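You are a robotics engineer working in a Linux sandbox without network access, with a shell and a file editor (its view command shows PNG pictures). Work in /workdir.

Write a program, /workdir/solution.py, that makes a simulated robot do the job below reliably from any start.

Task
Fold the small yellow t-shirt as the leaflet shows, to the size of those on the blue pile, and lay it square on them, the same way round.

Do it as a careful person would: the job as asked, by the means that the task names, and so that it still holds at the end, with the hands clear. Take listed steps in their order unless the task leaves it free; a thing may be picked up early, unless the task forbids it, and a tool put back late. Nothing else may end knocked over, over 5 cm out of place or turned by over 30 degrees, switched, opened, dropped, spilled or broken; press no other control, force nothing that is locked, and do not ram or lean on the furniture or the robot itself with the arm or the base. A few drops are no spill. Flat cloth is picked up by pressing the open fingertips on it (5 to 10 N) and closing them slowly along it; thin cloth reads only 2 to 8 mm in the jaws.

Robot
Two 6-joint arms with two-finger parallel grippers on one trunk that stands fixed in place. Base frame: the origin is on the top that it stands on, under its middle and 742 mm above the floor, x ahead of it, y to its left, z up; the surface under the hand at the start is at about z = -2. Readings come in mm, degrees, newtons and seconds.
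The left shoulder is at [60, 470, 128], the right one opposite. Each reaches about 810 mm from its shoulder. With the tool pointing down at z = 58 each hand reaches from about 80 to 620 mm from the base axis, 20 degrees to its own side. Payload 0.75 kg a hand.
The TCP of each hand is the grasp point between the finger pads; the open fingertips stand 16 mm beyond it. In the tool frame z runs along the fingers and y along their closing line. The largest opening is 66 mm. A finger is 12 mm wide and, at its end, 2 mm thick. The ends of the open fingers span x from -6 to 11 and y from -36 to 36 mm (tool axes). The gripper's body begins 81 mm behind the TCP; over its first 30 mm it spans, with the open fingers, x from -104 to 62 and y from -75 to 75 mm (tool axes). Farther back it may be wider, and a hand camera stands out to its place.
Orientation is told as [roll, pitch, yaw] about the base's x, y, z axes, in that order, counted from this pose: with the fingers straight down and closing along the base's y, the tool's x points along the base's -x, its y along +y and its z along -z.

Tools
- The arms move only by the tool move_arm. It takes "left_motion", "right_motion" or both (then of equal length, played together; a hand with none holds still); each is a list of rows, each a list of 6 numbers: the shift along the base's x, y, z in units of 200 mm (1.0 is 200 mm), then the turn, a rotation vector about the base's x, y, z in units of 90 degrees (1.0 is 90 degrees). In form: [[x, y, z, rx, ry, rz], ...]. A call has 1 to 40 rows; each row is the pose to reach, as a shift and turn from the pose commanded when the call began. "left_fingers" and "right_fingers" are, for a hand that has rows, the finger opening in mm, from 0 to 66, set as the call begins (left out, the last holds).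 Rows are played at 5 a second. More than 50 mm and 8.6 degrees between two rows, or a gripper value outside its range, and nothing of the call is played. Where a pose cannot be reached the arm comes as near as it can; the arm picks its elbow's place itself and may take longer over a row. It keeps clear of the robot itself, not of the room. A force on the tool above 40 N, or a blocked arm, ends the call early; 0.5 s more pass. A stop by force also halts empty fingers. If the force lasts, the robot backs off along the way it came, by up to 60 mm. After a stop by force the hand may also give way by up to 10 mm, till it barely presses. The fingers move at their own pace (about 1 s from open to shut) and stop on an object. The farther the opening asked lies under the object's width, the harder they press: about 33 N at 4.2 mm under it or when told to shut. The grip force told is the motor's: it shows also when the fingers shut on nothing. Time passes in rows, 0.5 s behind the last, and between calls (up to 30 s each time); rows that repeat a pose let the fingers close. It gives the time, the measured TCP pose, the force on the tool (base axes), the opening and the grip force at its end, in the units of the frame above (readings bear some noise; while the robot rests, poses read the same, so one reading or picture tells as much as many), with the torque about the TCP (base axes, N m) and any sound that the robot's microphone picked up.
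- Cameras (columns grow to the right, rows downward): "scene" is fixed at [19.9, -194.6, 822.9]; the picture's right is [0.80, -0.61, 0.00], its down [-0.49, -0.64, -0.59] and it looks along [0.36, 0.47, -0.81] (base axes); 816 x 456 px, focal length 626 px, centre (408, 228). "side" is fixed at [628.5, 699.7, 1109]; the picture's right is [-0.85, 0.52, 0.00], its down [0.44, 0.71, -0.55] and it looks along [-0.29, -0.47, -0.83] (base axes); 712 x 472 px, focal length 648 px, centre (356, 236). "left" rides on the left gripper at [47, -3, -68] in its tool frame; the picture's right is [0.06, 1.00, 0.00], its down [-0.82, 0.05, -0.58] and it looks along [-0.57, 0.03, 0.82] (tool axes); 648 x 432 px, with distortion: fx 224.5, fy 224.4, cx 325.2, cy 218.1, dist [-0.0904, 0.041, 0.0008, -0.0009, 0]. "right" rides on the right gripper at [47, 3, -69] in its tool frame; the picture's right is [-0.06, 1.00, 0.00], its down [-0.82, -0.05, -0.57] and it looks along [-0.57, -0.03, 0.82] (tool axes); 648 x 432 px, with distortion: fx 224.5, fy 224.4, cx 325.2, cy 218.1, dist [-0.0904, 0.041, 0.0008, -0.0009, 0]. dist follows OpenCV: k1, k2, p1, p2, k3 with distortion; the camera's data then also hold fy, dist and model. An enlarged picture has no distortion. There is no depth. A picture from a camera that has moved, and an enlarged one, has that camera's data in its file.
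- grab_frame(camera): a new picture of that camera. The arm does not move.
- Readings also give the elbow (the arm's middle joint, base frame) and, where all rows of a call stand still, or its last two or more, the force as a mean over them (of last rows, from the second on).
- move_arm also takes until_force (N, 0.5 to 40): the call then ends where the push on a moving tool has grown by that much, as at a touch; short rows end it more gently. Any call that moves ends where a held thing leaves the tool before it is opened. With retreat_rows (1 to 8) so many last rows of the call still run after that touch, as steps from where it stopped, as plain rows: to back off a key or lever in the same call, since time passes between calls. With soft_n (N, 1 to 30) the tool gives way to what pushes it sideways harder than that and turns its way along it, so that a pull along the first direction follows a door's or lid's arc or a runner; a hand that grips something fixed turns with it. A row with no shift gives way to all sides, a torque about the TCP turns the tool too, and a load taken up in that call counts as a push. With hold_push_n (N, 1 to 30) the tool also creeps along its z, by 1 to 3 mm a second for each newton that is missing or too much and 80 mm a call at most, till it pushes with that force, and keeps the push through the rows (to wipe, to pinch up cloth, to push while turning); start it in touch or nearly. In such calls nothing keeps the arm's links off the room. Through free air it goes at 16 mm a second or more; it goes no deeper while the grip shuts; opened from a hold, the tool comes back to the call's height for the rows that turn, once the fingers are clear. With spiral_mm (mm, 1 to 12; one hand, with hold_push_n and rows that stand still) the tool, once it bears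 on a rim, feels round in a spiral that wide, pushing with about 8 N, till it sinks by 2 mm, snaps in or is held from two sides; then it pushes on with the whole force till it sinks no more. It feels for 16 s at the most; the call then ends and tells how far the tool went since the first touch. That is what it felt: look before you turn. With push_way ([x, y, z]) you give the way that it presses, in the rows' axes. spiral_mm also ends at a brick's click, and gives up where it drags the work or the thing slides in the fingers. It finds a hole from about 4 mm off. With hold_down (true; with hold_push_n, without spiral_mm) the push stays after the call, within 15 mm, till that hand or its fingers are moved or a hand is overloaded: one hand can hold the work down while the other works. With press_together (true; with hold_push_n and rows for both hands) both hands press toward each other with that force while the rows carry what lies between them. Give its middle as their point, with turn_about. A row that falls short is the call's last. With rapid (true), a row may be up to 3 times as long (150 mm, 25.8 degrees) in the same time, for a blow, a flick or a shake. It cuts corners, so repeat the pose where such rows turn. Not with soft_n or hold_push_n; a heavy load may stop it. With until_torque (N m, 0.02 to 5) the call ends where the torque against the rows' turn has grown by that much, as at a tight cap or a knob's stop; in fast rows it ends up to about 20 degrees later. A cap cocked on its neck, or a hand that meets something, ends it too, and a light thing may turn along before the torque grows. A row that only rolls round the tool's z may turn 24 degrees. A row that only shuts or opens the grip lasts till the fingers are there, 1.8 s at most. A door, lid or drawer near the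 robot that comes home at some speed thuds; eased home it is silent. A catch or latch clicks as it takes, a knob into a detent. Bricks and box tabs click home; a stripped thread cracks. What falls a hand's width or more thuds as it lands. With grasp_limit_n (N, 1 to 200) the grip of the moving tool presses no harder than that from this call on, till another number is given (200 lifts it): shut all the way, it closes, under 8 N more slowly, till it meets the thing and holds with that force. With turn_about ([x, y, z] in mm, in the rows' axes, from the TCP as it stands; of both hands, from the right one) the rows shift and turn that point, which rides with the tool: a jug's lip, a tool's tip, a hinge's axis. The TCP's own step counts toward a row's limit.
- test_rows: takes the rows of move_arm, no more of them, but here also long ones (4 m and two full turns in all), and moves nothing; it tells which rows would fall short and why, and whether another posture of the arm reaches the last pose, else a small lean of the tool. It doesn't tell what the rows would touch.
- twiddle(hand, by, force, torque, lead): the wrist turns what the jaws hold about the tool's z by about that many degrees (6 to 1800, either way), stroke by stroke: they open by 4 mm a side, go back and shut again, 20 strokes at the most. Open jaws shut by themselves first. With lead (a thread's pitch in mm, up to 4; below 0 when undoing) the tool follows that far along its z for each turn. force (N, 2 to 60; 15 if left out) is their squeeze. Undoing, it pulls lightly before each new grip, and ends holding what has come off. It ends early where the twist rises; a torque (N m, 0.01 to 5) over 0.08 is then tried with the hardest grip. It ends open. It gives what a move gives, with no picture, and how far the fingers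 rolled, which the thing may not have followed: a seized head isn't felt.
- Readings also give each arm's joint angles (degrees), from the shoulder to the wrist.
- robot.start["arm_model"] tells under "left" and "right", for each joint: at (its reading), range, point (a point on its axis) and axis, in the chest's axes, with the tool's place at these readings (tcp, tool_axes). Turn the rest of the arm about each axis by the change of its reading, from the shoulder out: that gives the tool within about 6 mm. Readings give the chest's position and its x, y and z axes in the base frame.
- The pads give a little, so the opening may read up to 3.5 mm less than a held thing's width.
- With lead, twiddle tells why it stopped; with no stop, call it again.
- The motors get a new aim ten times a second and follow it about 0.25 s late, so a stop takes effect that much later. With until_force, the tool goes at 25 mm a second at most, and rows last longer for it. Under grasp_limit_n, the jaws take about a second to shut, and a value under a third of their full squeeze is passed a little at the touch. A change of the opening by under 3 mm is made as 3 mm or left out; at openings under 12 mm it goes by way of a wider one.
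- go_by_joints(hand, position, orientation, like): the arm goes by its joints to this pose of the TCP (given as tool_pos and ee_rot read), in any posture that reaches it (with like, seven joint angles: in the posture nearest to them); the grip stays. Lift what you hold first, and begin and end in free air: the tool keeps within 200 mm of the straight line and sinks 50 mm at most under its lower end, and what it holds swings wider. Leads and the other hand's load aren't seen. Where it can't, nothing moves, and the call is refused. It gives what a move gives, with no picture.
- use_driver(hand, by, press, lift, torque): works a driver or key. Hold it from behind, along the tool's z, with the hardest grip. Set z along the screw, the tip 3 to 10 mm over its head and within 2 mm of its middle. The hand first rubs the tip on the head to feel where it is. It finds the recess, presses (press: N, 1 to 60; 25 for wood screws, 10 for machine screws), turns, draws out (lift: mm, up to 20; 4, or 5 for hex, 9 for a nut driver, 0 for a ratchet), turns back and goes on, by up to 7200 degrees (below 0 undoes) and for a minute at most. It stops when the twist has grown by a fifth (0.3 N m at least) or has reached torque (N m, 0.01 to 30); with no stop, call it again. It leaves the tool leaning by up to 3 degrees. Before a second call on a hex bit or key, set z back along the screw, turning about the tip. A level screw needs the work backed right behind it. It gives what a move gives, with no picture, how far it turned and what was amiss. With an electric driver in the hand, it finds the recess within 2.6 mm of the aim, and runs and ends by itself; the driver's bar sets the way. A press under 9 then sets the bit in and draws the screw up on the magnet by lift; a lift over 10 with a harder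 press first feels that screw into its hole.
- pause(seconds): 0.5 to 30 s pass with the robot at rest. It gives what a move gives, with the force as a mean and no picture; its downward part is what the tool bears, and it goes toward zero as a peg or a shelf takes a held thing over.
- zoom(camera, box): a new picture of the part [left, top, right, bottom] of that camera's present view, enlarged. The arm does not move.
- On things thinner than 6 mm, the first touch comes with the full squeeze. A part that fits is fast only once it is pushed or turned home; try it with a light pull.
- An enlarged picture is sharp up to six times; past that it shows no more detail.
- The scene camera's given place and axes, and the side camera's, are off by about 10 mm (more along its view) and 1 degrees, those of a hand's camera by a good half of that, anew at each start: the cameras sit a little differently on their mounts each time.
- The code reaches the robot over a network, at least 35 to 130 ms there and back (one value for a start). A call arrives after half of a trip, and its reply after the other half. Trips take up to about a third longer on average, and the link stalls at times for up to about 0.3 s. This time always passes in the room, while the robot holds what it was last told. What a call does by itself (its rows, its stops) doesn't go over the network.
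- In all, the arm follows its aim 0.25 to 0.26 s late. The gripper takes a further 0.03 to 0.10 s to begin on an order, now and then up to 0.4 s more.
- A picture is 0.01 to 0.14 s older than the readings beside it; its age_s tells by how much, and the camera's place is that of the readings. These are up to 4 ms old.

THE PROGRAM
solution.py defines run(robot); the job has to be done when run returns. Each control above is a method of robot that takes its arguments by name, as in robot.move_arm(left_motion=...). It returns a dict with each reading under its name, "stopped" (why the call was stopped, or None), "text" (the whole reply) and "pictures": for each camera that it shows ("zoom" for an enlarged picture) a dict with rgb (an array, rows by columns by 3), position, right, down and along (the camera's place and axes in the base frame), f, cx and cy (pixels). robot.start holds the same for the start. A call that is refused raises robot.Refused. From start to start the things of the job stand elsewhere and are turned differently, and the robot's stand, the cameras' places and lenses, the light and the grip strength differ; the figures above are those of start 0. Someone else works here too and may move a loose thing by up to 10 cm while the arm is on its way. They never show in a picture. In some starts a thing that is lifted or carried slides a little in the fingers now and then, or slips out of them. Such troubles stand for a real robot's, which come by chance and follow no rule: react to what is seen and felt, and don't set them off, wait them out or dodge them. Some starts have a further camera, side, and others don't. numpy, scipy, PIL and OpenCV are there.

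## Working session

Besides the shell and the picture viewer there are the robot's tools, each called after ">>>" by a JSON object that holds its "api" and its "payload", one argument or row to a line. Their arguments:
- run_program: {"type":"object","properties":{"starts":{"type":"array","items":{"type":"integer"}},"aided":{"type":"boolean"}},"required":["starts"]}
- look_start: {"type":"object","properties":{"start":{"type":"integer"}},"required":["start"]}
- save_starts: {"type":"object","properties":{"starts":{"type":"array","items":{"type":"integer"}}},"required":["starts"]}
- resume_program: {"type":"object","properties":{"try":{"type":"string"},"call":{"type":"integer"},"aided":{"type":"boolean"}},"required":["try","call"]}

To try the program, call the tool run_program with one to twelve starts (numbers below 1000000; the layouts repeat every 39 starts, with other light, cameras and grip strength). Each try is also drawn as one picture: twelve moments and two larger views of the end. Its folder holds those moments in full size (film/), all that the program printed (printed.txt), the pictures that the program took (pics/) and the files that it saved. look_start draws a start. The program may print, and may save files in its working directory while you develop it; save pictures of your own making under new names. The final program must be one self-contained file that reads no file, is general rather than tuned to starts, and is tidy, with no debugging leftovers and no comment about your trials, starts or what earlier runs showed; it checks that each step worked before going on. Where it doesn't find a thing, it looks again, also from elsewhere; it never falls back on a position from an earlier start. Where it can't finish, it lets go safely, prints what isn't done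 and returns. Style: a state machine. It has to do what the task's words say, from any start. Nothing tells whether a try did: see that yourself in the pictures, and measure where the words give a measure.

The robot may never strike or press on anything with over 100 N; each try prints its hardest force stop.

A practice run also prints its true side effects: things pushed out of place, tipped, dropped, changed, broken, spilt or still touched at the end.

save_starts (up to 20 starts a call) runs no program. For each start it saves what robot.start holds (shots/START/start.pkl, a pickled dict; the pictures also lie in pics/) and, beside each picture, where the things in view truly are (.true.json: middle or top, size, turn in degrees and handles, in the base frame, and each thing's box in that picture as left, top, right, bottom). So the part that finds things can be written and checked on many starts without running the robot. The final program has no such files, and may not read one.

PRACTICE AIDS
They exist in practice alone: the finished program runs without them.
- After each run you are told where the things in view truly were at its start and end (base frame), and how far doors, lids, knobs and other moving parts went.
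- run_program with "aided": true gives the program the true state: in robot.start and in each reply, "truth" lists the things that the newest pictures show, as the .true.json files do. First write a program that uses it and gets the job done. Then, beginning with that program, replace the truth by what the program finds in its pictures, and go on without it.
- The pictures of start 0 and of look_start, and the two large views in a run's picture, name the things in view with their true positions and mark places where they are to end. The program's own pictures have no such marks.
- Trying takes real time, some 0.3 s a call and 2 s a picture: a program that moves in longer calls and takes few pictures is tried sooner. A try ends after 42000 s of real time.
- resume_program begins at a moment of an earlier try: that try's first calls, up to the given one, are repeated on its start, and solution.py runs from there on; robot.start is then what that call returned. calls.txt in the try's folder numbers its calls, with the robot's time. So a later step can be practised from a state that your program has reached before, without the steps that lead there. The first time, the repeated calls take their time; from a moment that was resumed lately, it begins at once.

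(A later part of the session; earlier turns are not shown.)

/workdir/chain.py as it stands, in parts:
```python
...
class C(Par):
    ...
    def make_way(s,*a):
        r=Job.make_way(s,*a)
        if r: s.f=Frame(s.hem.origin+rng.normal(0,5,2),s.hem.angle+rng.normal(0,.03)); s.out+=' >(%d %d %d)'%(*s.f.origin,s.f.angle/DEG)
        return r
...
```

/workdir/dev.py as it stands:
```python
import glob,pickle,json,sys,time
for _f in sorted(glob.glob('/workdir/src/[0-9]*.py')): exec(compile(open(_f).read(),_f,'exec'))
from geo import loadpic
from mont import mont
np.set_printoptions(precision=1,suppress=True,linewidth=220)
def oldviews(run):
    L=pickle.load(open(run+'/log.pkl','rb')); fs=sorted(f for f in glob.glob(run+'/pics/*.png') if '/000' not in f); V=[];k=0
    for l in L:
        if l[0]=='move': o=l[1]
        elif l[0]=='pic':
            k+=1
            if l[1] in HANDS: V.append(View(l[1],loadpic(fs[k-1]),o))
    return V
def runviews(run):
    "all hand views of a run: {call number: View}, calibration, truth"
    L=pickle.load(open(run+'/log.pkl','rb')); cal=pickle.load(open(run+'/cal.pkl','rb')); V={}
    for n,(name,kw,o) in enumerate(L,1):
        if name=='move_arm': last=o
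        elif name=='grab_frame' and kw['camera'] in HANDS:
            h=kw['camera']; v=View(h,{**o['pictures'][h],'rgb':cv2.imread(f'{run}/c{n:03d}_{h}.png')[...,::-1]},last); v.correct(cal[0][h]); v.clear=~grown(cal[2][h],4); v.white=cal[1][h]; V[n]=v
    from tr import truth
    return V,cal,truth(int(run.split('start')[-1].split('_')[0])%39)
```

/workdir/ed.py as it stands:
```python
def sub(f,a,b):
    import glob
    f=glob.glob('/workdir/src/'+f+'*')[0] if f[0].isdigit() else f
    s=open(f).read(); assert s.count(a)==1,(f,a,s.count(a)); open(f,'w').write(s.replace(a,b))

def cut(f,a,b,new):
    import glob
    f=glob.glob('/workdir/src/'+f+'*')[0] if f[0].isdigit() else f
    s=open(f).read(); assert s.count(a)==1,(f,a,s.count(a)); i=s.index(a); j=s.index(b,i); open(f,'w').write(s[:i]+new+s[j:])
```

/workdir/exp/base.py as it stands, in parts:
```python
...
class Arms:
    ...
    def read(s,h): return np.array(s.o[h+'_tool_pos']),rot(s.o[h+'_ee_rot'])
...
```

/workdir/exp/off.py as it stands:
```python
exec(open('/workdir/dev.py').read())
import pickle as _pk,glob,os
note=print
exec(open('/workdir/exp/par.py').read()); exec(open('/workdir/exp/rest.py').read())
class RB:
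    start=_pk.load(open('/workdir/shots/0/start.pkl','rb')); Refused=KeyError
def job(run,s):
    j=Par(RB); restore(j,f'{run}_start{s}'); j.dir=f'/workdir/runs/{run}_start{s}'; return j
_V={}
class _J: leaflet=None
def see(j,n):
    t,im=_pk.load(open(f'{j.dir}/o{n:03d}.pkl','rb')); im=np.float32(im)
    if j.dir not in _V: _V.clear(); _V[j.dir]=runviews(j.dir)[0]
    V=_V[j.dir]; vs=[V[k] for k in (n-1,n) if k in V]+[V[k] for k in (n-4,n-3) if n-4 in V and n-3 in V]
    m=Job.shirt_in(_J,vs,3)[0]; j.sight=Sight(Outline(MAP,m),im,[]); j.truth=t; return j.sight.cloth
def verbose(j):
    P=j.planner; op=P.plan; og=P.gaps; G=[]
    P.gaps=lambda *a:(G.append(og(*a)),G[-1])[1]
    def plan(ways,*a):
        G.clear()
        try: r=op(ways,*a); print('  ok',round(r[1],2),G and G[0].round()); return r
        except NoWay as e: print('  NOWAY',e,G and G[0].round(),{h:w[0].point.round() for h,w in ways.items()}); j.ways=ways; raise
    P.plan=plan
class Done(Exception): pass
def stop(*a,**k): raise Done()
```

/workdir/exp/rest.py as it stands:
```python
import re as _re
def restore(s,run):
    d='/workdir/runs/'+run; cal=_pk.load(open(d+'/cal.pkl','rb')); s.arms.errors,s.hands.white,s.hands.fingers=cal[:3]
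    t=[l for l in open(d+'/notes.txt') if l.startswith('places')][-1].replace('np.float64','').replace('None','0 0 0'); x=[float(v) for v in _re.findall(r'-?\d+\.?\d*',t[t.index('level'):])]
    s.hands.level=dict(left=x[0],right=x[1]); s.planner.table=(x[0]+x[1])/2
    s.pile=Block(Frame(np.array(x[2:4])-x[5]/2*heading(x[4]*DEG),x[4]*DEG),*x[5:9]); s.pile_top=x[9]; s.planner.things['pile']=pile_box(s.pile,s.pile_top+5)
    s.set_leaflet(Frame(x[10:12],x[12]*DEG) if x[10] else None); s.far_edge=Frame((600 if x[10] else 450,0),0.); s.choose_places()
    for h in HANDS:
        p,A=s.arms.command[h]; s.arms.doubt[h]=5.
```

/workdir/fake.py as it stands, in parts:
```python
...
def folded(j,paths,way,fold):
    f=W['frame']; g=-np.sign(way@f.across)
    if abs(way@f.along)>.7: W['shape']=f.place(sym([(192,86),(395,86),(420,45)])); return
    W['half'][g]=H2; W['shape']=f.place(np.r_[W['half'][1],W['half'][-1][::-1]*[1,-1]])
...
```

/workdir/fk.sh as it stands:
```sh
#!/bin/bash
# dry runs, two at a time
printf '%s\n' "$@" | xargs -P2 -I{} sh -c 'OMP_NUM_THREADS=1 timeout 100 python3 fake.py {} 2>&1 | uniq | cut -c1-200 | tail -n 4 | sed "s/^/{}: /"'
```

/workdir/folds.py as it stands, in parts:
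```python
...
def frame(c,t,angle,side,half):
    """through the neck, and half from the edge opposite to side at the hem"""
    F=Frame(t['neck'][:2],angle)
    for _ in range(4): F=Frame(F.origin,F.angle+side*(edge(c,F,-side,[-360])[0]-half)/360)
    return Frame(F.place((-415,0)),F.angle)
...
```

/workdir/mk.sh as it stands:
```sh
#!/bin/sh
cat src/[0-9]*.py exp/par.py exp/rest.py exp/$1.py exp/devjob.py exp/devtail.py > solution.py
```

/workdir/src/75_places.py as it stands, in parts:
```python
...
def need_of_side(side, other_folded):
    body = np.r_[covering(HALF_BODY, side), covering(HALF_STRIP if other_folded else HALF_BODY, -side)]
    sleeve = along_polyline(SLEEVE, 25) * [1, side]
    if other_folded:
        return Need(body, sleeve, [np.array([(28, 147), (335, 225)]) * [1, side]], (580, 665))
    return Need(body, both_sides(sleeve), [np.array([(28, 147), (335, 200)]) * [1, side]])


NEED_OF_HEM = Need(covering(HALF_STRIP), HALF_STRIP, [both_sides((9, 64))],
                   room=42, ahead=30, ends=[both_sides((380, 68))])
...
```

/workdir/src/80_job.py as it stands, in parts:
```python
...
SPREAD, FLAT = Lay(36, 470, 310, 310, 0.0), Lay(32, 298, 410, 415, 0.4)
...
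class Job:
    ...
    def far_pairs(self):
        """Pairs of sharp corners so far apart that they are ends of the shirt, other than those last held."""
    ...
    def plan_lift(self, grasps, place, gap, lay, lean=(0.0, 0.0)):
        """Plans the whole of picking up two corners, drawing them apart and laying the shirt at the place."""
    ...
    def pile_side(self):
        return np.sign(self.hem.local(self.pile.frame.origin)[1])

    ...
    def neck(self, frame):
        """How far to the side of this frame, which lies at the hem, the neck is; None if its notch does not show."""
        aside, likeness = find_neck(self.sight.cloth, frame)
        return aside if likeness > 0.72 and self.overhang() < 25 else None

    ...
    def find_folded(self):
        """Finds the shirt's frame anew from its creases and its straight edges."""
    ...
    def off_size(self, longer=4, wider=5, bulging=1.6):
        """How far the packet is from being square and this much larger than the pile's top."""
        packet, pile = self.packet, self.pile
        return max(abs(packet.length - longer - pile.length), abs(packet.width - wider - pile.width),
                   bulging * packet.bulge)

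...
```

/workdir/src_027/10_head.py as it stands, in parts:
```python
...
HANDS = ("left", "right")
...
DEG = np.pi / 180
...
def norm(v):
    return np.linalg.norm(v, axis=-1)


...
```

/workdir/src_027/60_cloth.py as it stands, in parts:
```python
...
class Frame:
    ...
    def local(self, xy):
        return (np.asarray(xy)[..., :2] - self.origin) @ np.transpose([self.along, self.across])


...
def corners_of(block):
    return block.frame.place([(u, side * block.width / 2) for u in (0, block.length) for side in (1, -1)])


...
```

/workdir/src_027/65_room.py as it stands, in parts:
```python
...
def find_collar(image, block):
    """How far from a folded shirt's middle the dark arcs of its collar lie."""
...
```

```bash
cd /workdir && cat fin.py; for r in 025 026 027; do python3 fin.py $r; done | cut -c1-200; cat src/60_cloth.py | sed -n 95,148p; sed -n 1,75p src/65_room.py
```

```text
# fin.py RUN : true measures of the laid shirt against the top blue shirt
import sys,glob,pickle,numpy as np
np.set_printoptions(precision=0,suppress=True,linewidth=200)
for d in sorted(glob.glob(f'runs/{sys.argv[1]}_start*')):
  L=pickle.load(open(d+'/log.pkl','rb')); y=b=None; ns=[]
  for l in open(d+'/notes.txt'):
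    if l[0]=='#': n=int(l.split()[0][1:])
    if l.startswith('BLOCK laid') and l.split()[-1] in('finish','take_off'): ns.append((n,l.split()[-1]))
  for n,what in ns:
    for nm,kw,o in L[:n]:
        for t in o.get('truth') or []:
            if 'yellow' in t['name']: y=t
            if 'blue' in t['name'] and t['centre'][2]>17: b=t
    a=np.radians(b['yaw']+90); R=np.array([[np.cos(a),np.sin(a),0],[-np.sin(a),np.cos(a),0],[0,0,1]]); c=np.r_[b['centre'][:2],b['foot_top_z'][1]]
    f=lambda p:np.int_(np.round((np.array(p)-c)@R.T))
    if abs(f(y['centre'])).max()>60: continue
    C=f(y['corners']); C=C[np.argsort(np.arctan2(C[:,1],C[:,0]))]
    print(d[14:],n,what,'c',f(y['centre']),'corners',*C[:,:2],'hem',*f(y['own_corners'][:2])[:,:2],'neck',f(y['neck']),'top',y['top_z']-c[2])
1486 326 finish c [-10   2  12] corners [-104  -89] [ 93 -78] [86 97] [-111   78] hem [93 31] [ 50 -62] neck [92 17  8] top 32.0
1492 241 finish c [-9 -6 14] corners [-107  -88] [ 99 -93] [98 91] [-106   79] hem [94 43] [ 67 -47] neck [ 90 -11   4] top 39.0
1493 193 take_off c [-9 -6 13] corners [ -91 -106] [ 96 -89] [80 89] [-116   68] hem [87 24] [ 90 -24] neck [93 15 10] top 35.0
1495 159 finish c [-5  2 12] corners [-106  -85] [ 84 -96] [96 82] [-99  94] hem [87 36] [ 85 -40] neck [102  -7   5] top 33.0
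1495 322 finish c [-8  2 12] corners [-104  -90] [ 93 -90] [91 90] [-104   90] hem [86 34] [ 79 -23] neck [96  6  5] top 32.0
1499 203 finish c [-2 -2 12] corners [-89 -84] [ 97 -90] [94 95] [-100   82] hem [90 29] [ 90 -33] neck [102 -14   4] top 39.0
1499 442 finish c [-7 -8 13] corners [-101  -85] [ 94 -99] [101  83] [-105   79] hem [70 61] [ 73 -17] neck [107  -4   2] top 37.0
1504 183 finish c [-5 -9 14] corners [-100  -98] [ 93 -95] [97 91] [-100   79] hem [100  49] [ 81 -25] neck [92  0 16] top 38.0
1516 387 take_off c [-12  -9  13] corners [ -87 -114] [107 -84] [78 92] [-113   82] hem [80 65] [103 -50] neck [87  1  7] top 37.0
1520 405 finish c [-9 -4 14] corners [-100  -99] [106 -87] [101  84] [-104   75] hem [98 63] [ 96 -21] neck [86 13  6] top 36.0
1521 627 finish c [-8 -7 13] corners [-100  -92] [ 99 -93] [94 92] [-98  84] hem [97 39] [ 87 -38] neck [79  1 24] top 40.0
1523 388 finish c [ -5 -12  12] corners [ -93 -107] [ 94 -98] [87 84] [-106   67] hem [81 66] [ 86 -40] neck [89  1  6] top 36.0
1524 213 finish c [-9 -5 14] corners [ -97 -100] [102 -73] [88 90] [-117   65] hem [87 28] [ 79 -17] neck [85  5  6] top 38.0
1528 259 take_off c [-11  -4  15] corners [-103  -91] [105 -89] [85 95] [-92  84] hem [89 27] [ 99 -37] neck [86  6  7] top 45.0
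1529 208 finish c [-4  4 12] corners [-103  -84] [ 93 -86] [98 97] [-95  99] hem [98 40] [ 80 -24] neck [102  12   6] top 32.0
1530 367 take_off c [-10  -5  14] corners [-90 -96] [112 -83] [84 93] [-105   69] hem [90 52] [ 99 -42] neck [80 41 19] top 39.0
1530 508 take_off c [-9 -1 14] corners [-105  -91] [ 96 -85] [85 92] [-104   74] hem [88 74] [ 79 -73] neck [90 30 16] top 33.0
1548 247 finish c [-6  6 14] corners [-98 -74] [ 95 -83] [ 88 103] [-109   76] hem [92 56] [ 61 -58] neck [95  6 13] top 41.0
1550 483 finish c [-6  2 12] corners [-102  -78] [104 -79] [94 85] [-98  92] hem [81 14] [ 92 -25] neck [ 90 -10  17] top 40.0
1552 471 finish c [-10   0  15] corners [-104  -83] [116 -80] [92 88] [-89  85] hem [94 35] [103 -33] neck [ 76 -15  15] top 45.0
1555 350 take_off c [-20  -6  15] corners [ -93 -103] [ 96 -86] [77 82] [-116   77] hem [69 88] [103 -49] neck [79 26 22] top 42.0
1567 222 take_off c [-6 -4 15] corners [ -90 -100] [117 -73] [ 85 101] [-89  74] hem [89 46] [ 91 -20] neck [87  7  6] top 43.0
1567 507 finish c [-12   4  12] corners [-106  -89] [ 90 -94] [89 96] [-111   94] hem [91 39] [ 85 -39] neck [94 18  6] top 32.0
1569 223 finish c [-15  -9  14] corners [ -99 -102] [ 91 -77] [76 78] [-110   74] hem [87 62] [85 -7] neck [80 13  4] top 41.0
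1574 245 finish c [-6 -7 12] corners [-109  -86] [ 94 -85] [87 85] [-98  78] hem [102  30] [ 86 -24] neck [83 -4 12] top 36.0
1585 223 finish c [-10   1  13] corners [-98 -90] [ 96 -87] [80 91] [-114   75] hem [85 37] [ 78 -26] neck [92 16  1] top 36.0
1588 469 take_off c [-2 -1 15] corners [-85 -93] [109 -86] [92 89] [-88  91] hem [83 30] [ 73 -46] neck [96 12 13] top 42.0
1592 300 finish c [-8  4 14] corners [-110  -73] [ 96 -84] [107  90] [-103   86] hem [106  37] [ 72 -43] neck [92 18  8] top 35.0
1594 174 take_off c [-11  -4  14] corners [-94 -94] [ 91 -94] [86 96] [-111   79] hem [84 79] [ 94 -49] neck [93 32  5] top 45.0
1595 234 take_off c [-12  -5  14] corners [-111  -85] [  77 -101] [84 80] [-103   80] hem [87 23] [ 70 -76] neck [91  4  4] top 38.0
1595 511 take_off c [ -6 -10  13] corners [-107  -83] [ 95 -89] [83 80] [-105   67] hem [89 21] [ 68 -25] neck [ 95 -10   4] top 37.0
1597 172 finish c [-8 -2 13] corners [-100  -84] [ 91 -82] [90 86] [-108   83] hem [86 41] [ 86 -13] neck [95 11  8] top 36.0
    for (a, _), (b, _) in itertools.permutations(cloth.tips(), 2):
        frame = Frame((a + b) / 2, bearing(normal(b - a)))
        if not 250 < norm(a - b) < 345 or cloth.depth(frame.place((80, 0))) < 30:
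            continue
        frame, depths = cloth.fit(frame, np.concatenate([*sides, end]), 1.0)
        parts = np.split(np.exp(-(depths / 10) ** 2), [len(sides[0]), 2 * len(sides[0])])
        u, v = frame.local(cloth.rim).T
        beyond = np.maximum(-u, abs(v) - HALF_HEM)[u < 125].max(initial=0)
        likeness = np.prod([part.mean() for part in parts]) ** (1 / 3) * np.exp(-(beyond / 55) ** 4)
        best = max(best, (frame, likeness), key=lambda found: found[1])
    return best


def find_neck(cloth, hem):
    """How far to the side of the hem's frame the collar's notch lies, and how well the outline fits it (0 to 1)."""
    rim = both_sides(along_polyline(HALF_COLLAR, 7))
    tried = np.array(list(itertools.product(range(-30, 21, 2), range(-40, 41, 2), np.linspace(-0.2, 0.2, 9))))[:, None]
    points = rim + tried[..., :2] + tried[..., 2:] * np.outer(rim[:, 1], (1, 0))
    likeness = np.exp(-(cloth.depth(hem.place(points)) / 3) ** 2).mean(1)
    return tried[likeness.argmax(), 0, 1], likeness.max()


# A folded thing: the frame at the middle of its square end, its size, and how far its outline is off square.
Block = namedtuple("Block", "frame length width bulge dent")


def middle_of(block):
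    return block.frame.place((block.length / 2, 0))


def corners_of(block):
    return block.frame.place([(u, side * block.width / 2) for u in (0, block.length) for side in (1, -1)])


def fit_block(outline, angle):
    """Measures a folded shirt whose collar points about that way."""
    frame = Frame(outline.points.mean(0), angle)
    for _ in range(4):
        u, v = frame.local(outline.rim).T
        band = (u > u.min() + 25) & (u < u.max() - 45) & (abs(v) > 40)
        sides = [band & (v * sign > 0) for sign in (1, -1)]
        if min(side.sum() for side in sides) < 10:
            raise Trouble("it has no straight sides")
        slope = np.mean([theilslopes(v[side][::3], u[side][::3])[0] for side in sides])
        frame = Frame(frame.origin, frame.angle + slope)
    left, right = (np.median(v[side]) for side in sides)
    foot = (u < 0) & (v < left - 20) & (v > right + 20)
    if not foot.any():
        raise Trouble("it has no straight end")
    end = np.median(u[foot])
    beyond = np.maximum.reduce([v - left, right - v, end - u])
    return Block(Frame(frame.place((end, (left + right) / 2)), frame.angle), u.max() - end, left - right,
                 beyond.max(), -beyond[band | foot].min())


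# ---------------------------------------------------------------- the other things on the table

MAP = Grid((-180, -520), (600, 560), 1.5)
CARD_LEAN, CARD_HALF_WIDTH, CARD_HEIGHT = 28 * DEG, 210.0, 265.0


def middle_of_drawings(views, frame, table):
    """Where along the leaflet's foot its row of yellow drawings has its middle."""
    across, up = np.meshgrid(np.arange(-550, 550, 2.0), np.arange(160, 260, 2.0))
    face = at_height(frame.place(np.stack([up * np.sin(CARD_LEAN), across], -1)), table + up * np.cos(CARD_LEAN))
    yellow, seen = 0, 0
    for view in views:
        image, clear = view.colours_at(face)
        yellow, seen = yellow + (is_yellow(image) & clear), seen + clear
    drawn = across[0, (yellow > 0.5 * seen + 0.6).sum(0) > 2]
    return (drawn[0] + drawn[-1]) / 2 if len(drawn) and abs(np.ptp(drawn) - 378) < 35 else np.inf


def find_leaflet(views, points, table):
    """The frame at the middle of the leaflet's foot, pointing to its back, from points on its print."""
    height = points[:, 2] - table
    points = points[(height > 12) & (height < CARD_HEIGHT) & (points[:, 0] > 250) & (norm(points) < 900)]
    setback, high = (points[:, 2] - table) * np.tan(CARD_LEAN), points[:, 2] > table + 60
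    if high.sum() < 30:
        return None
    votes = []
    for angle in np.arange(-50, 50) * DEG:
        feet = np.sort((points[:, :2] @ heading(angle) - setback)[high])
        counts = np.searchsorted(feet, feet + 12) - np.arange(len(feet))
        votes.append((counts.max(), angle, feet[counts.argmax()] + 6))
    _, angle, foot = max(votes)
    frame = Frame(foot * heading(angle), angle)
    u, v = frame.local(points).T
    middle = middle_of_drawings(views, frame, table) - 10
    on_card = (abs(u - setback) < 10) & (abs(v - middle) < CARD_HALF_WIDTH)
    if on_card.sum() < 50 or np.ptp(points[on_card, 2]) < 80:
        return None
    slope, shift = np.polyfit(v[on_card], (u - setback)[on_card], 1)
    return Frame(frame.place((shift + slope * middle, middle)), angle - slope)


def leaflet_box(frame, table):
    axes = spin(2, frame.angle) @ spin(1, CARD_LEAN)
    return Box(at_height(frame.origin, table) + axes @ [60, 0, 150], axes, (60, CARD_HALF_WIDTH + 10, 155))


def find_pile(views, z, before=None):
    """The pile's top as a block, from views that have the whole of it between them."""
    blue, seen = 0, 0
    for view in views:
        image, clear = view.colours(MAP, z)
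        blue, seen = blue + (is_blue(image) & clear), seen + clear
    mask = ndimage.binary_fill_holes(largest_part(grown(grown(grown(blue > 0.7 * seen, 2), -5), 3)))
    if not 25000 < mask.sum() * MAP.cell ** 2 < 70000:
        return None
    outline = Outline(MAP, mask)
    corners = cv2.boxPoints(cv2.minAreaRect(np.float32(outline.rim)))
    frame = Frame(corners.mean(0), bearing(max(np.diff(corners, axis=0), key=norm)))
    if before:
        return fit_block(outline, frame.angle + np.pi * (frame.along @ before.frame.along < 0))
    u, v = frame.local(outline.points).T
    shade = np.log(mosaic(views, MAP, z)[..., 2] + 0.02)
    lines = abs(cv2.GaussianBlur(shade, (0, 0), 1.5) - cv2.GaussianBlur(shade, (0, 0), 4))[mask]

    def collar_signs(depth):
        """The collar's end has sloping shoulders, and the collar's seams show near it."""
        return np.log(lines[(depth > 18) & (depth < 60) & (abs(v) < 50)].mean()) - 2 * np.log((depth < 16).sum())

    turned = collar_signs(u - u.min()) > collar_signs(u.max() - u)
    return fit_block(outline, frame.angle + np.pi * turned)


def with_rim(pile):
    """The pile with the rounded rim that lies around its top."""
```

```bash
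cd /workdir && sed -n 75,142p src/65_room.py; cat > /tmp/q17.py <<'E'
import sys,cv2,numpy as np,glob
ims=[]
for a in sys.argv[1:]:
    r,s,n=a.split('/'); f=glob.glob(f'/workdir/runs/{r}_start{s}/c{int(n):03d}_*.png')[0]; im=cv2.imread(f)
    h=cv2.cvtColor(im,cv2.COLOR_BGR2HSV); m=(h[...,0]>12)&(h[...,0]<35)&(h[...,1]>110); y,x=np.median(np.argwhere(m),0).astype(int)
    y=max(y,85); c=cv2.resize(im[y-85:y+85,x-85:x+85],(425,425),interpolation=cv2.INTER_CUBIC); cv2.putText(c,a,(3,14),0,.5,(0,0,255)); ims.append(c)
while len(ims)%4: ims.append(ims[0]*0)
cv2.imwrite('/workdir/v/a.png',np.vstack([np.hstack(ims[i:i+4]) for i in range(0,len(ims),4)]))
E
python3 /tmp/q17.py 027/1567/222 027/1588/469 027/1595/234 027/1594/174 027/1595/511 027/1569/223 027/1592/300 027/1585/223
```

```text
    """The pile with the rounded rim that lies around its top."""
    return pile._replace(frame=Frame(pile.frame.place((-2.5, 0)), pile.frame.angle), length=pile.length + 5, width=pile.width + 5)


def height_of(block, points):
    """The height of a folded thing's top, from the points in space that lie on it."""
    u, v = block.frame.local(points).T
    on_top = (u > 15) & (u < block.length - 25) & (abs(v) < block.width / 2 - 15) & (abs(points[:, 2] - 50) < 50)
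    return np.median(points[on_top, 2]) if on_top.sum() >= 5 else None


def pile_under(view, pile, z):
    """Where the pile has got to under the shirt, from what still shows of its rim."""
    image, clear = view.colours(MAP, z)
    shirt = convex(largest_part(grown(is_yellow(image) & clear, -1)))
    rim = Outline(MAP, largest_part(grown(grown(shirt | is_blue(image) & clear, 3), -3))).rim[::3]
    shows = Outline(MAP, shirt).depth(rim) < -5

    def moved(x):
        return Frame(Frame(middle_of(pile) + x[:2], pile.frame.angle + x[2] / 100).place((-pile.length / 2, 0)),
                     pile.frame.angle + x[2] / 100)

    def misfit(x):
        u, v = moved(x).local(rim).T
        depth = np.minimum.reduce([u, pile.width / 2 - abs(v), pile.length - 0.35 * abs(abs(v) - 48) - u])
        return np.r_[np.where(shows, depth, np.maximum(depth, 0)), np.tile(x / 8, 200)]

    return pile._replace(frame=moved(least_squares(misfit, np.zeros(3), loss="soft_l1", f_scale=3).x))


def find_collar(image, block):
    """How far from a folded shirt's middle the dark arcs of its collar lie."""
    shade = np.log(image[..., 0] + 0.02)
    dark = np.clip(cv2.GaussianBlur(shade, (0, 0), 3) - cv2.GaussianBlur(shade, (0, 0), 0.8), -0.04, 0.04) / 0.04
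    dark *= grown(is_yellow(image), -2)
    tried = np.array(list(itertools.product(range(-14, 15, 2), range(-44, 45, 2), range(36, 57, 5), range(42, 59, 4))))
    arc = heading(np.linspace(115, 245, 21) * DEG).T
    plainness = np.mean([MAP.sample(dark, block.frame.place(tried[:, None, :2] + (block.length, 0)
                                                            + (tried[:, None, 2:] - band) * arc))
                         for band in (0, 11)], (0, 2))
    return tried[plainness.argmax(), 1]


def convex(mask):
    if not mask.any():
        raise Trouble("the shirt is not found")
    return MAP.fill(cv2.convexHull(np.float32(MAP.xy[mask]))[:, 0])


def pile_box(pile, top):
    return Box(at_height(middle_of(pile), top - 50), spin(2, pile.frame.angle), (pile.length / 2 + 3, pile.width / 2 + 5, 50))


def find_far_edge(views, table):
    """The frame, pointing outward, on the straight line ahead across which the colour changes most."""
    grid = Grid((200, -420), (680, 420), 3.0)
    image = mosaic(views, grid, table)
    bare = ~grown(is_yellow(image) | is_blue(image) | (image.sum(-1) < 0.1), 4)
    xy, colours, steps = grid.xy[bare], np.log(image[bare] + 0.02), []
    colours += 3 * (colours - colours.mean(1, keepdims=True))
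    for angle in np.arange(-25, 26) * DEG:
        strips = np.clip((xy @ heading(angle) - 340) / 3, 0, 90).astype(int)
        means = np.array([np.bincount(strips, channel, 91) for channel in colours.T]) / (np.bincount(strips, None, 91) + 1)
        step = norm((means[:, 5:-1] - means[:, 1:-5]).T)
        steps.append((step.max(), angle, 350 + 3 * step.argmax()))
    _, angle, distance = max(steps)
    return Frame(distance * heading(angle), angle)
```

View /workdir/v/a.png

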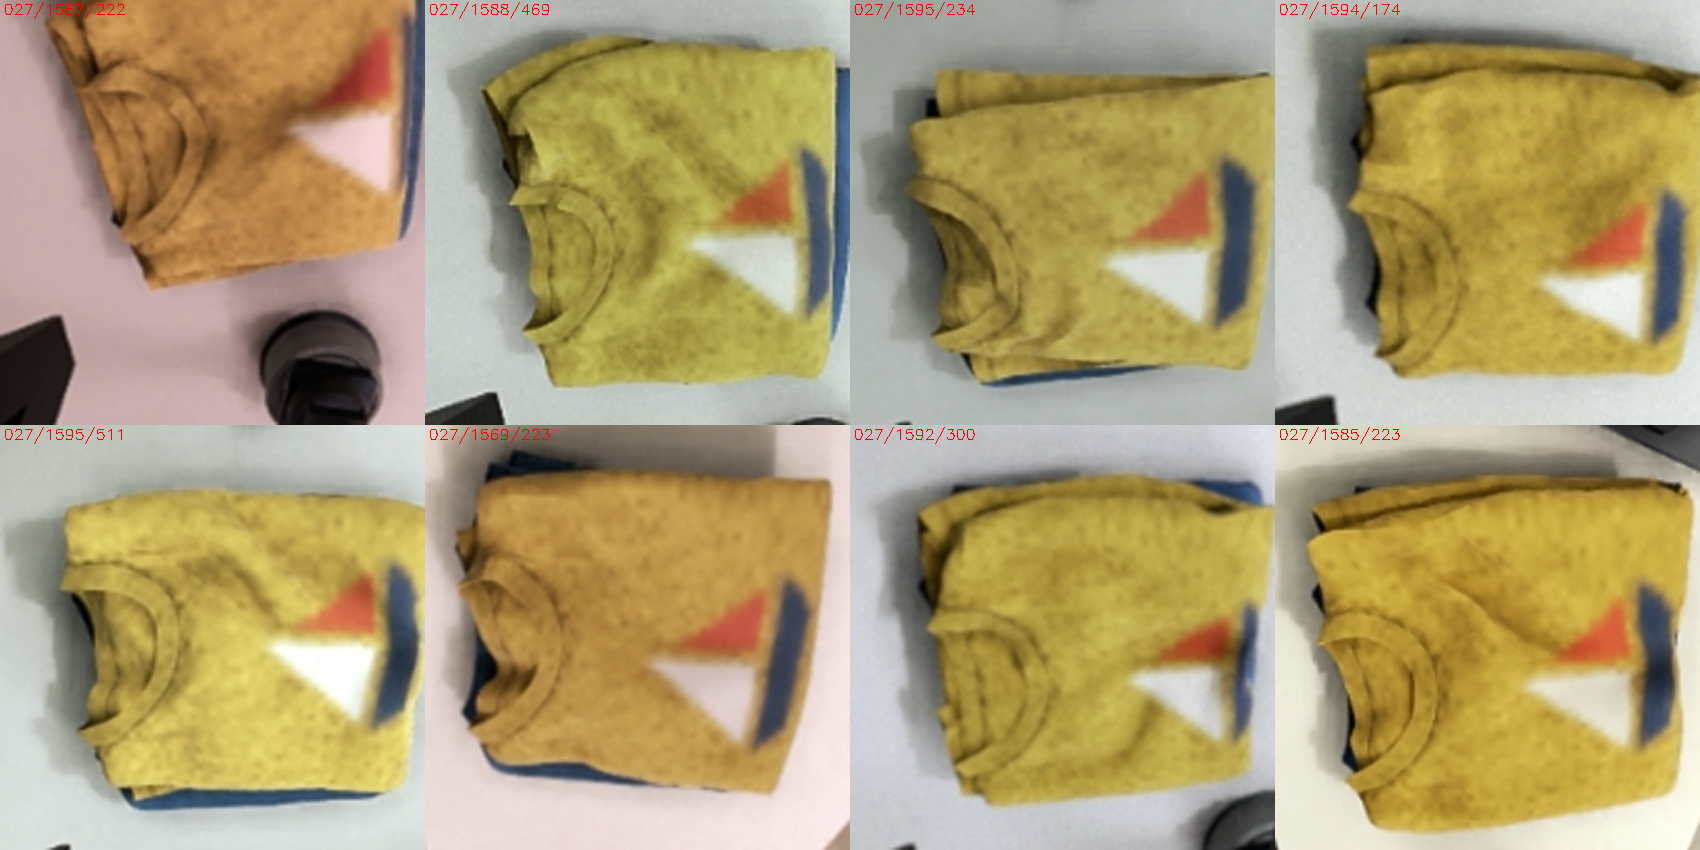

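```bash
cd /workdir && cat exp/devjob.py; grep -E "^(NOTE (neck|slide|mid|strip)|BLOCK)" runs/027_start{1585,1592,1594,1569}/notes.txt | cut -c10-170
```

```text
class DevLog(Dev):
    def show(s,im):
        n=s.robot.n; cv2.imwrite(f'o{n:03d}.png',np.uint8(np.clip(im[::-1,::-1,::-1]*210,0,255))[30:470,40:-60]); keep(f'o{n:03d}',(s.robot.shirt(),np.float16(im)))
    def look(s,*a):
        c=Dev.look(s,*a); s.show(s.sight.image); return c
    def choose_places(s):
        Dev.choose_places(s); note('places',{k:(v[0].frame.origin,round(v[0].frame.angle/DEG),round(v[0].cost,1)) for k,v in s.places.items()},'level',s.hands.level,'pile',s.pile.frame.place((s.pile.length/2,0)),round(s.pile.frame.angle/DEG),np.array([*s.pile[1:],s.pile_top]),'leaflet',s.leaflet and (s.leaflet.origin,round(s.leaflet.angle/DEG)))
        keep('cal',(s.arms.errors,s.hands.white,s.hands.fingers,None))
    def assess(s):
        n=Dev.assess(s); h,l=find_hem(s.sight.cloth); note('ROUND',s.rounds,'area',int(s.sight.cloth.area),'like',round(l,2),'len',h and h.local(s.sight.cloth.rim).max(0),'print',h and s.hem and s.print_shows(),'->',n.__name__); return n
    def recover(s,state,t):
        note('TROUBLE',state.__name__,t,_tb.format_exc().split('\n')[3:-2:2] if isinstance(t,NoWay) else ''); return Dev.recover(s,state,t)
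def run(robot): DevLog(robot).run()
start1585/notes.txt:NOTE slide [482 134] -180 to [491  39] -175
start1585/notes.txt:NOTE slide [491  61] -173 to [475  88] -188
start1585/notes.txt:NOTE slide [474  86] -188 to [514  86] -188
start1585/notes.txt:BLOCK packet [329 110] 172.4 [232 176   4   4] carry_to_pile
start1585/notes.txt:BLOCK laid [-1 -9] 4.3 [215 187   2   5] collar 6 [  68 -225   21] [  68 -225   20] [  71 -227   17] [57] uncurl
start1585/notes.txt:BLOCK laid [-1 -8] 3.9 [218 187   2   5] collar 0 [  69 -225   21] [  68 -225   20] [  71 -227   17] [43] square_up
start1585/notes.txt:BLOCK laid [-1 -2] 1.3 [214 187   3   8] collar 2 [  69 -225   21] [  68 -225   20] [  71 -227   17] [44] finish
start1592/notes.txt:NOTE slide [475 179] -170 to [492  41] -175
start1592/notes.txt:NOTE slide [500  55] -174 to [467  75] -189
start1592/notes.txt:NOTE slide [465  78] -188 to [513  78] -188
start1592/notes.txt:BLOCK packet [327 108] 174.4 [224 178   2   3] carry_to_pile
start1592/notes.txt:BLOCK laid [ 6 -6] 2.9 [211 190   2   7] collar 26 [ 110 -198   -9] [ 107 -200   -9] [ 104 -213  -11] [46] uncurl
start1592/notes.txt:BLOCK laid [ 6 -8] 3.3 [210 190   2   8] collar 16 [ 110 -197  -10] [ 107 -201   -9] [ 104 -213  -11] [45] square_up
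start1592/notes.txt:BLOCK laid [0 0] 0.3 [214 188   3  12] collar 14 [ 109 -196  -10] [ 107 -201   -9] [ 104 -213  -11] [42] finish
start1594/notes.txt:NOTE slide [ 37 -95] -11 to [ 59 -39] -16
start1594/notes.txt:NOTE slide [ 50 -34] -11 to [  47 -159] 4
start1594/notes.txt:NOTE slide [  51 -148] 4 to [  19 -124] 4
start1594/notes.txt:BLOCK packet [ 221 -100] -2.4 [227 179   6  12] carry_to_pile
start1594/notes.txt:BLOCK laid [ 0 -8] 2.5 [215 188   6   8] collar 34 [257 142 181] [256 143 182] [256 154 179] [50] uncurl
start1594/notes.txt:BLOCK laid [ 0 -6] 0.5 [216 186   4   9] collar 32 [257 141 182] [256 143 182] [256 154 179] [50] take_off
start1594/notes.txt:NOTE slide [  38 -100] -7 to [ 67 -43] -12
start1569/notes.txt:NOTE slide [  34 -103] -7 to [  14 -158] -22
start1569/notes.txt:NOTE slide [  16 -134] -23 to [ 64 -30] -23
start1569/notes.txt:NOTE slide [72 -8] -30 to [ 64 -31] -25
start1569/notes.txt:NOTE slide [ 68 -23] -27 to [-3 64] -27
start1569/notes.txt:BLOCK packet [176 -26] -27.3 [219 167   4   4] carry_to_pile
start1569/notes.txt:BLOCK laid [-2 -9] 2.3 [218 175   1   4] collar 4 [197 187 207] [193 184 204] [191 193 201] [46] uncurl
start1569/notes.txt:BLOCK laid [-1 -3] -1.9 [212 171   2   7] collar 18 [198 191 208] [193 185 204] [191 194 201] [47] finish
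```

```bash
cd /workdir && grep -c "7 \* np.sign" runs/02[4567]_start1{443,486,521,567}/solution.py 2>/dev/null; for d in runs/02[67]_*; do grep -E "^BLOCK" $d/notes.txt | sed -E 's/\[ *-?[0-9]+ +-?[0-9]+ +-?[0-9]+\] //g' | awk -v s=$(( ${d:14} % 39 )) '/carry_to_pile/{p=$0;next} p&&/laid/{print s, p, $0; p=""}' ; done | sed 's/BLOCK//g;s/carry_to_pile//;s/uncurl//'
```

```text
runs/024_start1443/solution.py:1
runs/025_start1486/solution.py:1
runs/026_start1521/solution.py:1
runs/027_start1567/solution.py:1
0  packet [311 150] -176.8 [231 181   3   5]   laid [4 0] -1.2 [207 195   3   4] collar 10 [58] 
2  packet [204 -14] -13.0 [228 177   3   4]   laid [ 2 -9] 1.5 [212 183   1   2] collar -2 [52] 
3  packet [301 138] 178.8 [221 169   7   3]   laid [  0 -10] 3.5 [214 177   1   4] collar -4 [42] 
7  packet [324 173] -173.4 [222 185   5   4]   laid [ 5 -2] 2.5 [201 191   7   8] collar -2 [58] 
8  packet [313 173] 180.0 [229 178   3   3]   laid [4 3] 0.4 [212 186   1   4] collar 12 [41] 
9  packet [197 -83] -10.0 [219 182   7  10]   laid [ 3 -4] -0.6 [208 186   6   7] collar 44 [46] 
9  packet [176 -97] -8.9 [216 173   2   3]   laid [ 0 -7] 2.1 [211 183   9   9] collar 28 [49] 
27  packet [311 142] 178.9 [232 183   5   5]   laid [  4 -10] 5.1 [211 187   2   5] collar -10 [45] 
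29  packet [230 -43] -11.0 [229 180   3   2]   laid [  9 -10] 3.0 [211 187   3   5] collar -2 [49] 
31  packet [315 168] -179.6 [217 178   3   6]   laid [13 -6] 2.5 [205 189   5   8] collar 0 [54] 
34  packet [193 -99] -1.4 [222 191   4  17]   laid [-1 -9] 3.7 [217 196   5   9] collar 26 [47] 
7  packet [315 177] -177.2 [222 182   2   2]   laid [ 14 -15] 7.2 [200 187   9   9] collar 2 [53] 
7  packet [326 174] -173.9 [233 183   2   5]   laid [-1  1] 0.2 [220 192   1   4] collar 18 [47] 
9  packet [176 -26] -27.3 [219 167   4   4]   laid [-2 -9] 2.3 [218 175   1   4] collar 4 [46] 
14  packet [329  -5] 177.2 [230 175   5   4]   laid [  3 -19] 4.1 [210 177   1   4] collar -8 [51] 
25  packet [329 110] 172.4 [232 176   4   4]   laid [-1 -9] 4.3 [215 187   2   5] collar 6 [57] 
28  packet [327 136] 176.9 [232 180   3   7]   laid [15  2] -1.2 [206 196   4   6] collar -40 [69] 
32  packet [327 108] 174.4 [224 178   2   3]   laid [ 6 -6] 2.9 [211 190   2   7] collar 26 [46] 
34  packet [ 221 -100] -2.4 [227 179   6  12]   laid [ 0 -8] 2.5 [215 188   6   8] collar 34 [50] 
35  packet [325 100] 171.2 [235 170   5  15]   laid [2 0] -1.9 [224 174   4   4] collar 40 [67] 
35  packet [331  39] -172.8 [233 170   3   7]   laid [ 2 -4] -0.9 [214 170   1   2] collar 10 [46] 
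37  packet [244 -19] -2.3 [232 180   2   4]   laid [ 12 -14] 7.5 [214 178   2   4] collar 10 [42] 
```

```bash
cd /workdir && PYTHONPATH=. python3 - <<'E'
from ed import sub,cut
sub('80','''        """Where across the hem's frame the strip is to have its middle, near the hem and at the sleeves."""
        if not self.folded:
            return 0.0, self.neck(self.hem) or 0.0
''','''        """Where across the hem's frame the strip is to have its middle, near the hem and at the sleeves.

        The first crease is laid a little farther in, since it rolls outward when the shirt is drawn along.
        """
        if not self.folded:
            return -2 * self.pile_side(), (self.neck(self.hem) or 0.0) - 8 * self.pile_side()
''')
sub('80','''        if len(self.folded) == 2 and abs(self.neck(self.hem) or 0) > 17:
            return self.assess
        for worth in (0.7, 5.0, 30.0):
            if not self.make_way(NEED_OF_HEM if len(self.folded) == 2 else need_of_side(-self.folded[0], True), worth):
                break
            self.find_folded()
        return self.fold_hem if len(self.folded) == 2 else self.fold_side
''','''        if len(self.folded) == 1:
            if self.make_way(need_of_side(-self.folded[0], True)):
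                self.find_folded()
            return self.fold_side
        if abs(self.neck(self.hem) or 0) > 25:
            return self.assess
        for worth in (0.7, 5.0, 30.0):
            if not self.make_way(NEED_OF_HEM, worth):
                break
            self.find_folded()
        return self.fold_hem
''')
sub('80','+ 374 - slip','+ 368 - slip')
sub('80','np.array([-21, 7 * np.sign','np.array([-23, 12 * np.sign')
cut('80','''        if self.off_size() > 15 or abs(find_collar''','''        self.undone = None
''','''        if self.off_size() > 25 or abs(find_collar(self.sight.image, packet)) > 20 + self.rounds / 10:
            return self.take_off
        self.undone = "the shirt does not lie square on the pile"
        off = pile.frame.local(corners_of(packet)) - pile.frame.local(corners_of(pile))
        short, aside = off[:2].mean(0)
        tolerance, tries = (14, 1) if short < -3 else (10, 2)
        if abs(off).max() > tolerance and max(short, abs(aside)) > 4 and since.count(self.square_up) < tries:
            return self.square_up
        if max(abs(off).max() - 1, self.off_size()) > 15 + self.rounds / 15:
            return self.take_off
''')
sub('80','min((pile.length - self.packet.length) / 2, short), 0))','min((pile.length - self.packet.length) / 2, short, 4), 0))')
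E
./mk.sh e15 >/dev/null; grep -h -A3 "NOTE slide" runs/027_start1575/notes.txt | grep -E "NOTE" ; grep -E "NOTE slide|ROUND.*fold_side" runs/027_start1591/notes.txt runs/027_start1567/notes.txt | cut -c10-120; (time python3 chain.py all) 2>&1 | cut -c1-200 | tail -60
```

```text
NOTE slide [457 122] 179 to [458 108] 189
NOTE slide [458 110] 190 to [416 257] 210
NOTE slide [417 268] 212 to [375 218] 187
NOTE slide [386 230] 191 to [429 129] 176
NOTE slide [433 136] 177 to [513 136] 177
NOTE pile [ 268 -186  -30] [ 268 -182  -30] [ 261 -184  -33] [215 177   5   5]
NOTE slide [457 128] 179 to [466  82] 184
NOTE slide [460  80] 182 to [461  89] 187
start1591/notes.txt:ROUND 7 area 136503 like 0.93 len [432.9 188.4] print False -> fold_side
start1591/notes.txt:NOTE slide [425 235] -164 to [439 228] -154
start1591/notes.txt:ROUND 14 area 136977 like 0.98 len [430.3 208.2] print False -> fold_side
start1591/notes.txt:NOTE slide [423 243] -164 to [446 221] -154
start1567/notes.txt:ROUND 5 area 138314 like 0.96 len [431.3 235.9] print False -> fold_side
start1567/notes.txt:NOTE slide [451 189] -173 to [451 176] -158
start1567/notes.txt:NOTE slide [452 191] -158 to [403 186] -178
start1567/notes.txt:NOTE slide [408 190] -176 to [512 190] -176
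start1567/notes.txt:NOTE slide [436 206] -166 to [409 279] -156
start1567/notes.txt:ROUND 15 area 139500 like 0.98 len [430.3 211.7] print False -> fold_side
start1567/notes.txt:NOTE slide [423 265] -156 to [425 257] -146
start1567/notes.txt:NOTE slide [415 273] -143 to [434 171] -158
start1567/notes.txt:NOTE slide [440 176] -157 to [407 188] -177
start1567/notes.txt:NOTE slide [415 193] -174 to [511 193] -174
1 8s 0.4 r-15,l0 >(488 -8 181) r59,l0 >(464 86 166) r-89,l75 >(514 86 167)
0 8s 4.5 r0,l0 >(467 155 196) r75,l0 >(426 163 175) r89,l89 >(501 136 175)
3 8s 1.7 r0,l0 >(471 131 195) r60,l0 >(444 150 178) r-89,l-89 >(526 151 178)
2 9s 0.7 l0,r0 >(69 24 -18) r0,l29 >(70 -12 -13) l-89,r-89 >(11 8 -13)
4 8s 1.1 r29,l0 >(496 31 182) r74,l0 >(452 101 170) r-89,l-89 >(510 102 172)
5 9s 0.4 r14,l0 >(489 43 179) r74,l0 >(452 84 170) r89,l89 >(517 85 168)
6 8s 0.4 l0,r0 >(492 6 182) r59,l0 >(464 130 173) r-89,l-89 >(515 123 171)
7 8s 2.2 r14,l0 >(459 159 197) r59,l0 >(438 178 181) r75,l-89 >(507 181 182)
9 6s 1.8 r29,l-14 >(69 -35 -23) r0,l60 l75,r-89 >(7 54 -24)
8 7s 3.6 r0,l0 >(464 177 202) r59,l0 >(426 193 183) r-89,l-89 >(515 198 183)
11 8s 0.2 l-29,r0 >(487 -25 181) r45,l0 >(478 98 167) r75,l-89 >(501 98 167)
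10 8s 0.4 l29,r0 >(495 16 178) r59,l0 >(467 98 174) r74,l89 >(505 102 173)
13 6s 1.5 r-15,l0 >(495 30 182) r59,l0 r89,l89 >(529 30 181)
12 7s 1.1 r29,l0 >(492 15 179) r59,l0 >(454 85 168) r-89,l-89 >(516 85 169)
15 7s 1.5 r-15,l0 >(476 112 192) r59,l0 >(449 129 176) r89,l89 >(517 133 175)
14 8s 0.4 r14,l0 >(476 39 184) r75,l0 >(458 77 171) r-89,l-89 >(510 90 169)
17 8s 0.7 l0,r-14 >(63 18 0) r0,l30 >(66 -1 -1) l75,r-89 >(16 -13 0)
16 8s 0.7 l0,r0 >(78 9 -8) r0,l30 >(72 -8 -11) l89,r89 >(12 -7 -13)
19 8s 0.2 l-15,r0 >(493 -23 178) r60,l0 >(469 98 169) r-89,l-89 >(512 95 170)
18 7s 1.0 r-30,l0 >(493 26 182) r74,l0 >(459 105 175) r74,l89 >(521 108 177)
21 8s 0.4 r0,l0 >(496 15 180) r60,l0 >(447 70 165) r-89,l-74 >(516 73 166)
20 8s 0.4 r14,l0 >(500 0 181) r59,l0 >(442 70 164) r-89,l-74 >(512 69 164)
23 8s 0.4 r14,l0 >(484 -22 176) r74,l0 >(460 98 167) r-89,l75 >(513 92 166)
22 8s 0.8 r15,l0 >(488 69 179) r74,l0 >(447 87 164) r89,l89 >(500 73 166)
25 8s 0.8 r14,l0 >(483 21 180) r59,l0 >(466 78 169) r89,l74 >(516 77 169)
26 9s 1.1 r29,l0 >(501 21 181) r59,l0 >(448 55 168) r-89,l-74 >(517 56 169)
27 8s 1.2 r-15,l0 >(487 54 181) r74,l0 >(452 97 170) r-89,l-89 >(502 94 168)
28 8s 0.8 l30,r0 >(484 65 186) r59,l0 >(459 103 171) r89,l89 >(506 108 171)
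29 6s 0.8 l0,r-15 >(68 -20 -10) r0,l45 l-89,r-89 >(13 -12 -9)
30 8s 1.0 l-15,r0 >(491 -10 182) r45,l0 >(474 72 167) r-89,l-89 >(511 73 168)
31 8s 5.3 r29,l0 >(451 198 201) r59,l0 >(413 203 183) r89,l89 >(505 196 185)
32 8s 1.1 r29,l0 >(488 1 176) r59,l0 >(464 122 168) r89,l74 >(507 95 168)
33 8s 0.4 r14,l0 >(495 -28 182) r44,l0 >(449 47 160) r-89,l-74 >(507 42 159)
34 8s 1.8 l0,r0 >(62 -30 -20) r0,l59 >(72 -44 -15) l75,r-89 >(6 -19 -9)
35 8s 0.8 r-15,l0 >(498 25 181) r59,l0 >(449 94 172) r89,l89 >(516 91 169)
36 8s 0.4 r0,l0 >(485 74 184) r74,l0 >(453 94 168) r-89,l-89 >(511 97 168)
37 9s 0.7 r45,l0 >(89 28 -21) r0,l-14 >(62 -19 -15) l-89,r-89 >(21 4 -13)
38 9s 1.0 r-14,l0 >(497 41 183) r60,l0 >(448 74 168) r-89,l-74 >(519 80 170)

real	3m15.338s
user	5m59.019s
sys	0m5.563s
```

```bash
cd /workdir && ./fk.sh 33 34 19 2>&1 | tail -20 | cut -c1-200; cat exp/e15.py; ./mk.sh e15; cp -r src src_028
```

```text
33: Not done: the shirt is not folded neatly
33: 33 33 time 900
19: Not done: the shirt is not spread out
19: 19 19 time 872
class Dev(Par):
    CAP=850
    def assess(s):
        if s.arms.reply['time']>s.CAP: s.look(); return s.finish
        return Par.assess(s)
```

```bash
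cd /workdir && cat fk.sh; ./fk.sh 34 2>&1 | tail; ls -t /tmp/fk* | head
```

```text
#!/bin/bash
# dry runs, two at a time
printf '%s\n' "$@" | xargs -P2 -I{} sh -c 'OMP_NUM_THREADS=1 timeout 100 python3 fake.py {} 2>&1 | uniq | cut -c1-200 | tail -n 4 | sed "s/^/{}: /"'
/tmp/fk1173.txt
/tmp/fk1201.txt
/tmp/fk1178.txt
/tmp/fk1170.txt
/tmp/fk1175.txt
/tmp/fk1177.txt
/tmp/fk1193.txt
/tmp/fk1171.txt
/tmp/fk1187.txt
/tmp/fk1207.txt
```

```bash
cd /workdir && (time OMP_NUM_THREADS=1 timeout 500 python3 -u fake.py 34) 2>&1 | tail -8 | cut -c1-200; grep -n "notes\|chdir" fake.py | head; cat > /tmp/q18.py <<'E'
exec(open('/workdir/exp/off.py').read())
import time
j=job('027',1594); j.planner.swivel_offset={h:j.arms.errors[h][0] for h in HANDS}
for n in (50,292,351,368,416,437):
    see(j,n); j.least_span=320; P=j.far_pairs()[:1]; out=[]
    for g in P:
        for p in j.places['spread'][:8]:
            try: j.plan_lift(g,p,min(norm(g['left'].point-g['right'].point)-15,420),SPREAD); out.append('ok')
            except NoWay as e: out.append(str(e)[:18])
    print(n,out)
print([(p.frame.origin,round(p.frame.angle/DEG),round(p.cost,1)) for p in j.places['spread'][:8]])
E
python3 /tmp/q18.py
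```

```text
Not done: the shirt is not folded neatly
34 34 time 979

real	1m48.864s
user	1m46.938s
sys	0m3.351s
7:src=open('solution.py').read(); os.chdir(f'/tmp/f_start{s}'); open('notes.txt','w'); [os.remove(f) for f in glob.glob('o*')]
50 ['no room for the ha', 'no room for the ha', 'no room for the ha', 'no room for the ha', 'out of the right h', 'ok', 'ok', 'ok']
292 ['no room for the ha', 'no room for the ha', 'no room for the ha', 'no room for the ha', 'no room for the ha', 'ok', 'ok', 'ok']
351 ['no room for the ha', 'no room for the ha', 'no room for the ha', 'no room for the ha', 'out of the right h', 'ok', 'ok', 'ok']
368 ['no room for the ha', 'no room for the ha', 'no room for the ha', 'no room for the ha', 'no room for the ha', 'ok', 'ok', 'ok']
416 ['no room for the ha', 'no room for the ha', 'no room for the ha', 'no room for the ha', 'out of the right h', 'ok', 'ok', 'ok']
437 ['no room for the ha', 'no room for the ha', 'no room for the ha', 'no room for the ha', 'no room for the ha', 'ok', 'ok', 'ok']
[(array([ 372., -220.]), 160, np.float64(11.6)), (array([ 372., -208.]), 165, np.float64(14.6)), (array([ 372., -232.]), 155, np.float64(17.3)), (array([ 384., -256.]), 150, np.float64(21.5)), (array([ 360., -196.]), 170, np.float64(22.9)), (array([ 324., -124.]), 225, np.float64(26.0)), (array([ 336., -136.]), 220, np.float64(26.8)), (array([ 372., -172.]), 210, np.float64(27.0))]
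```

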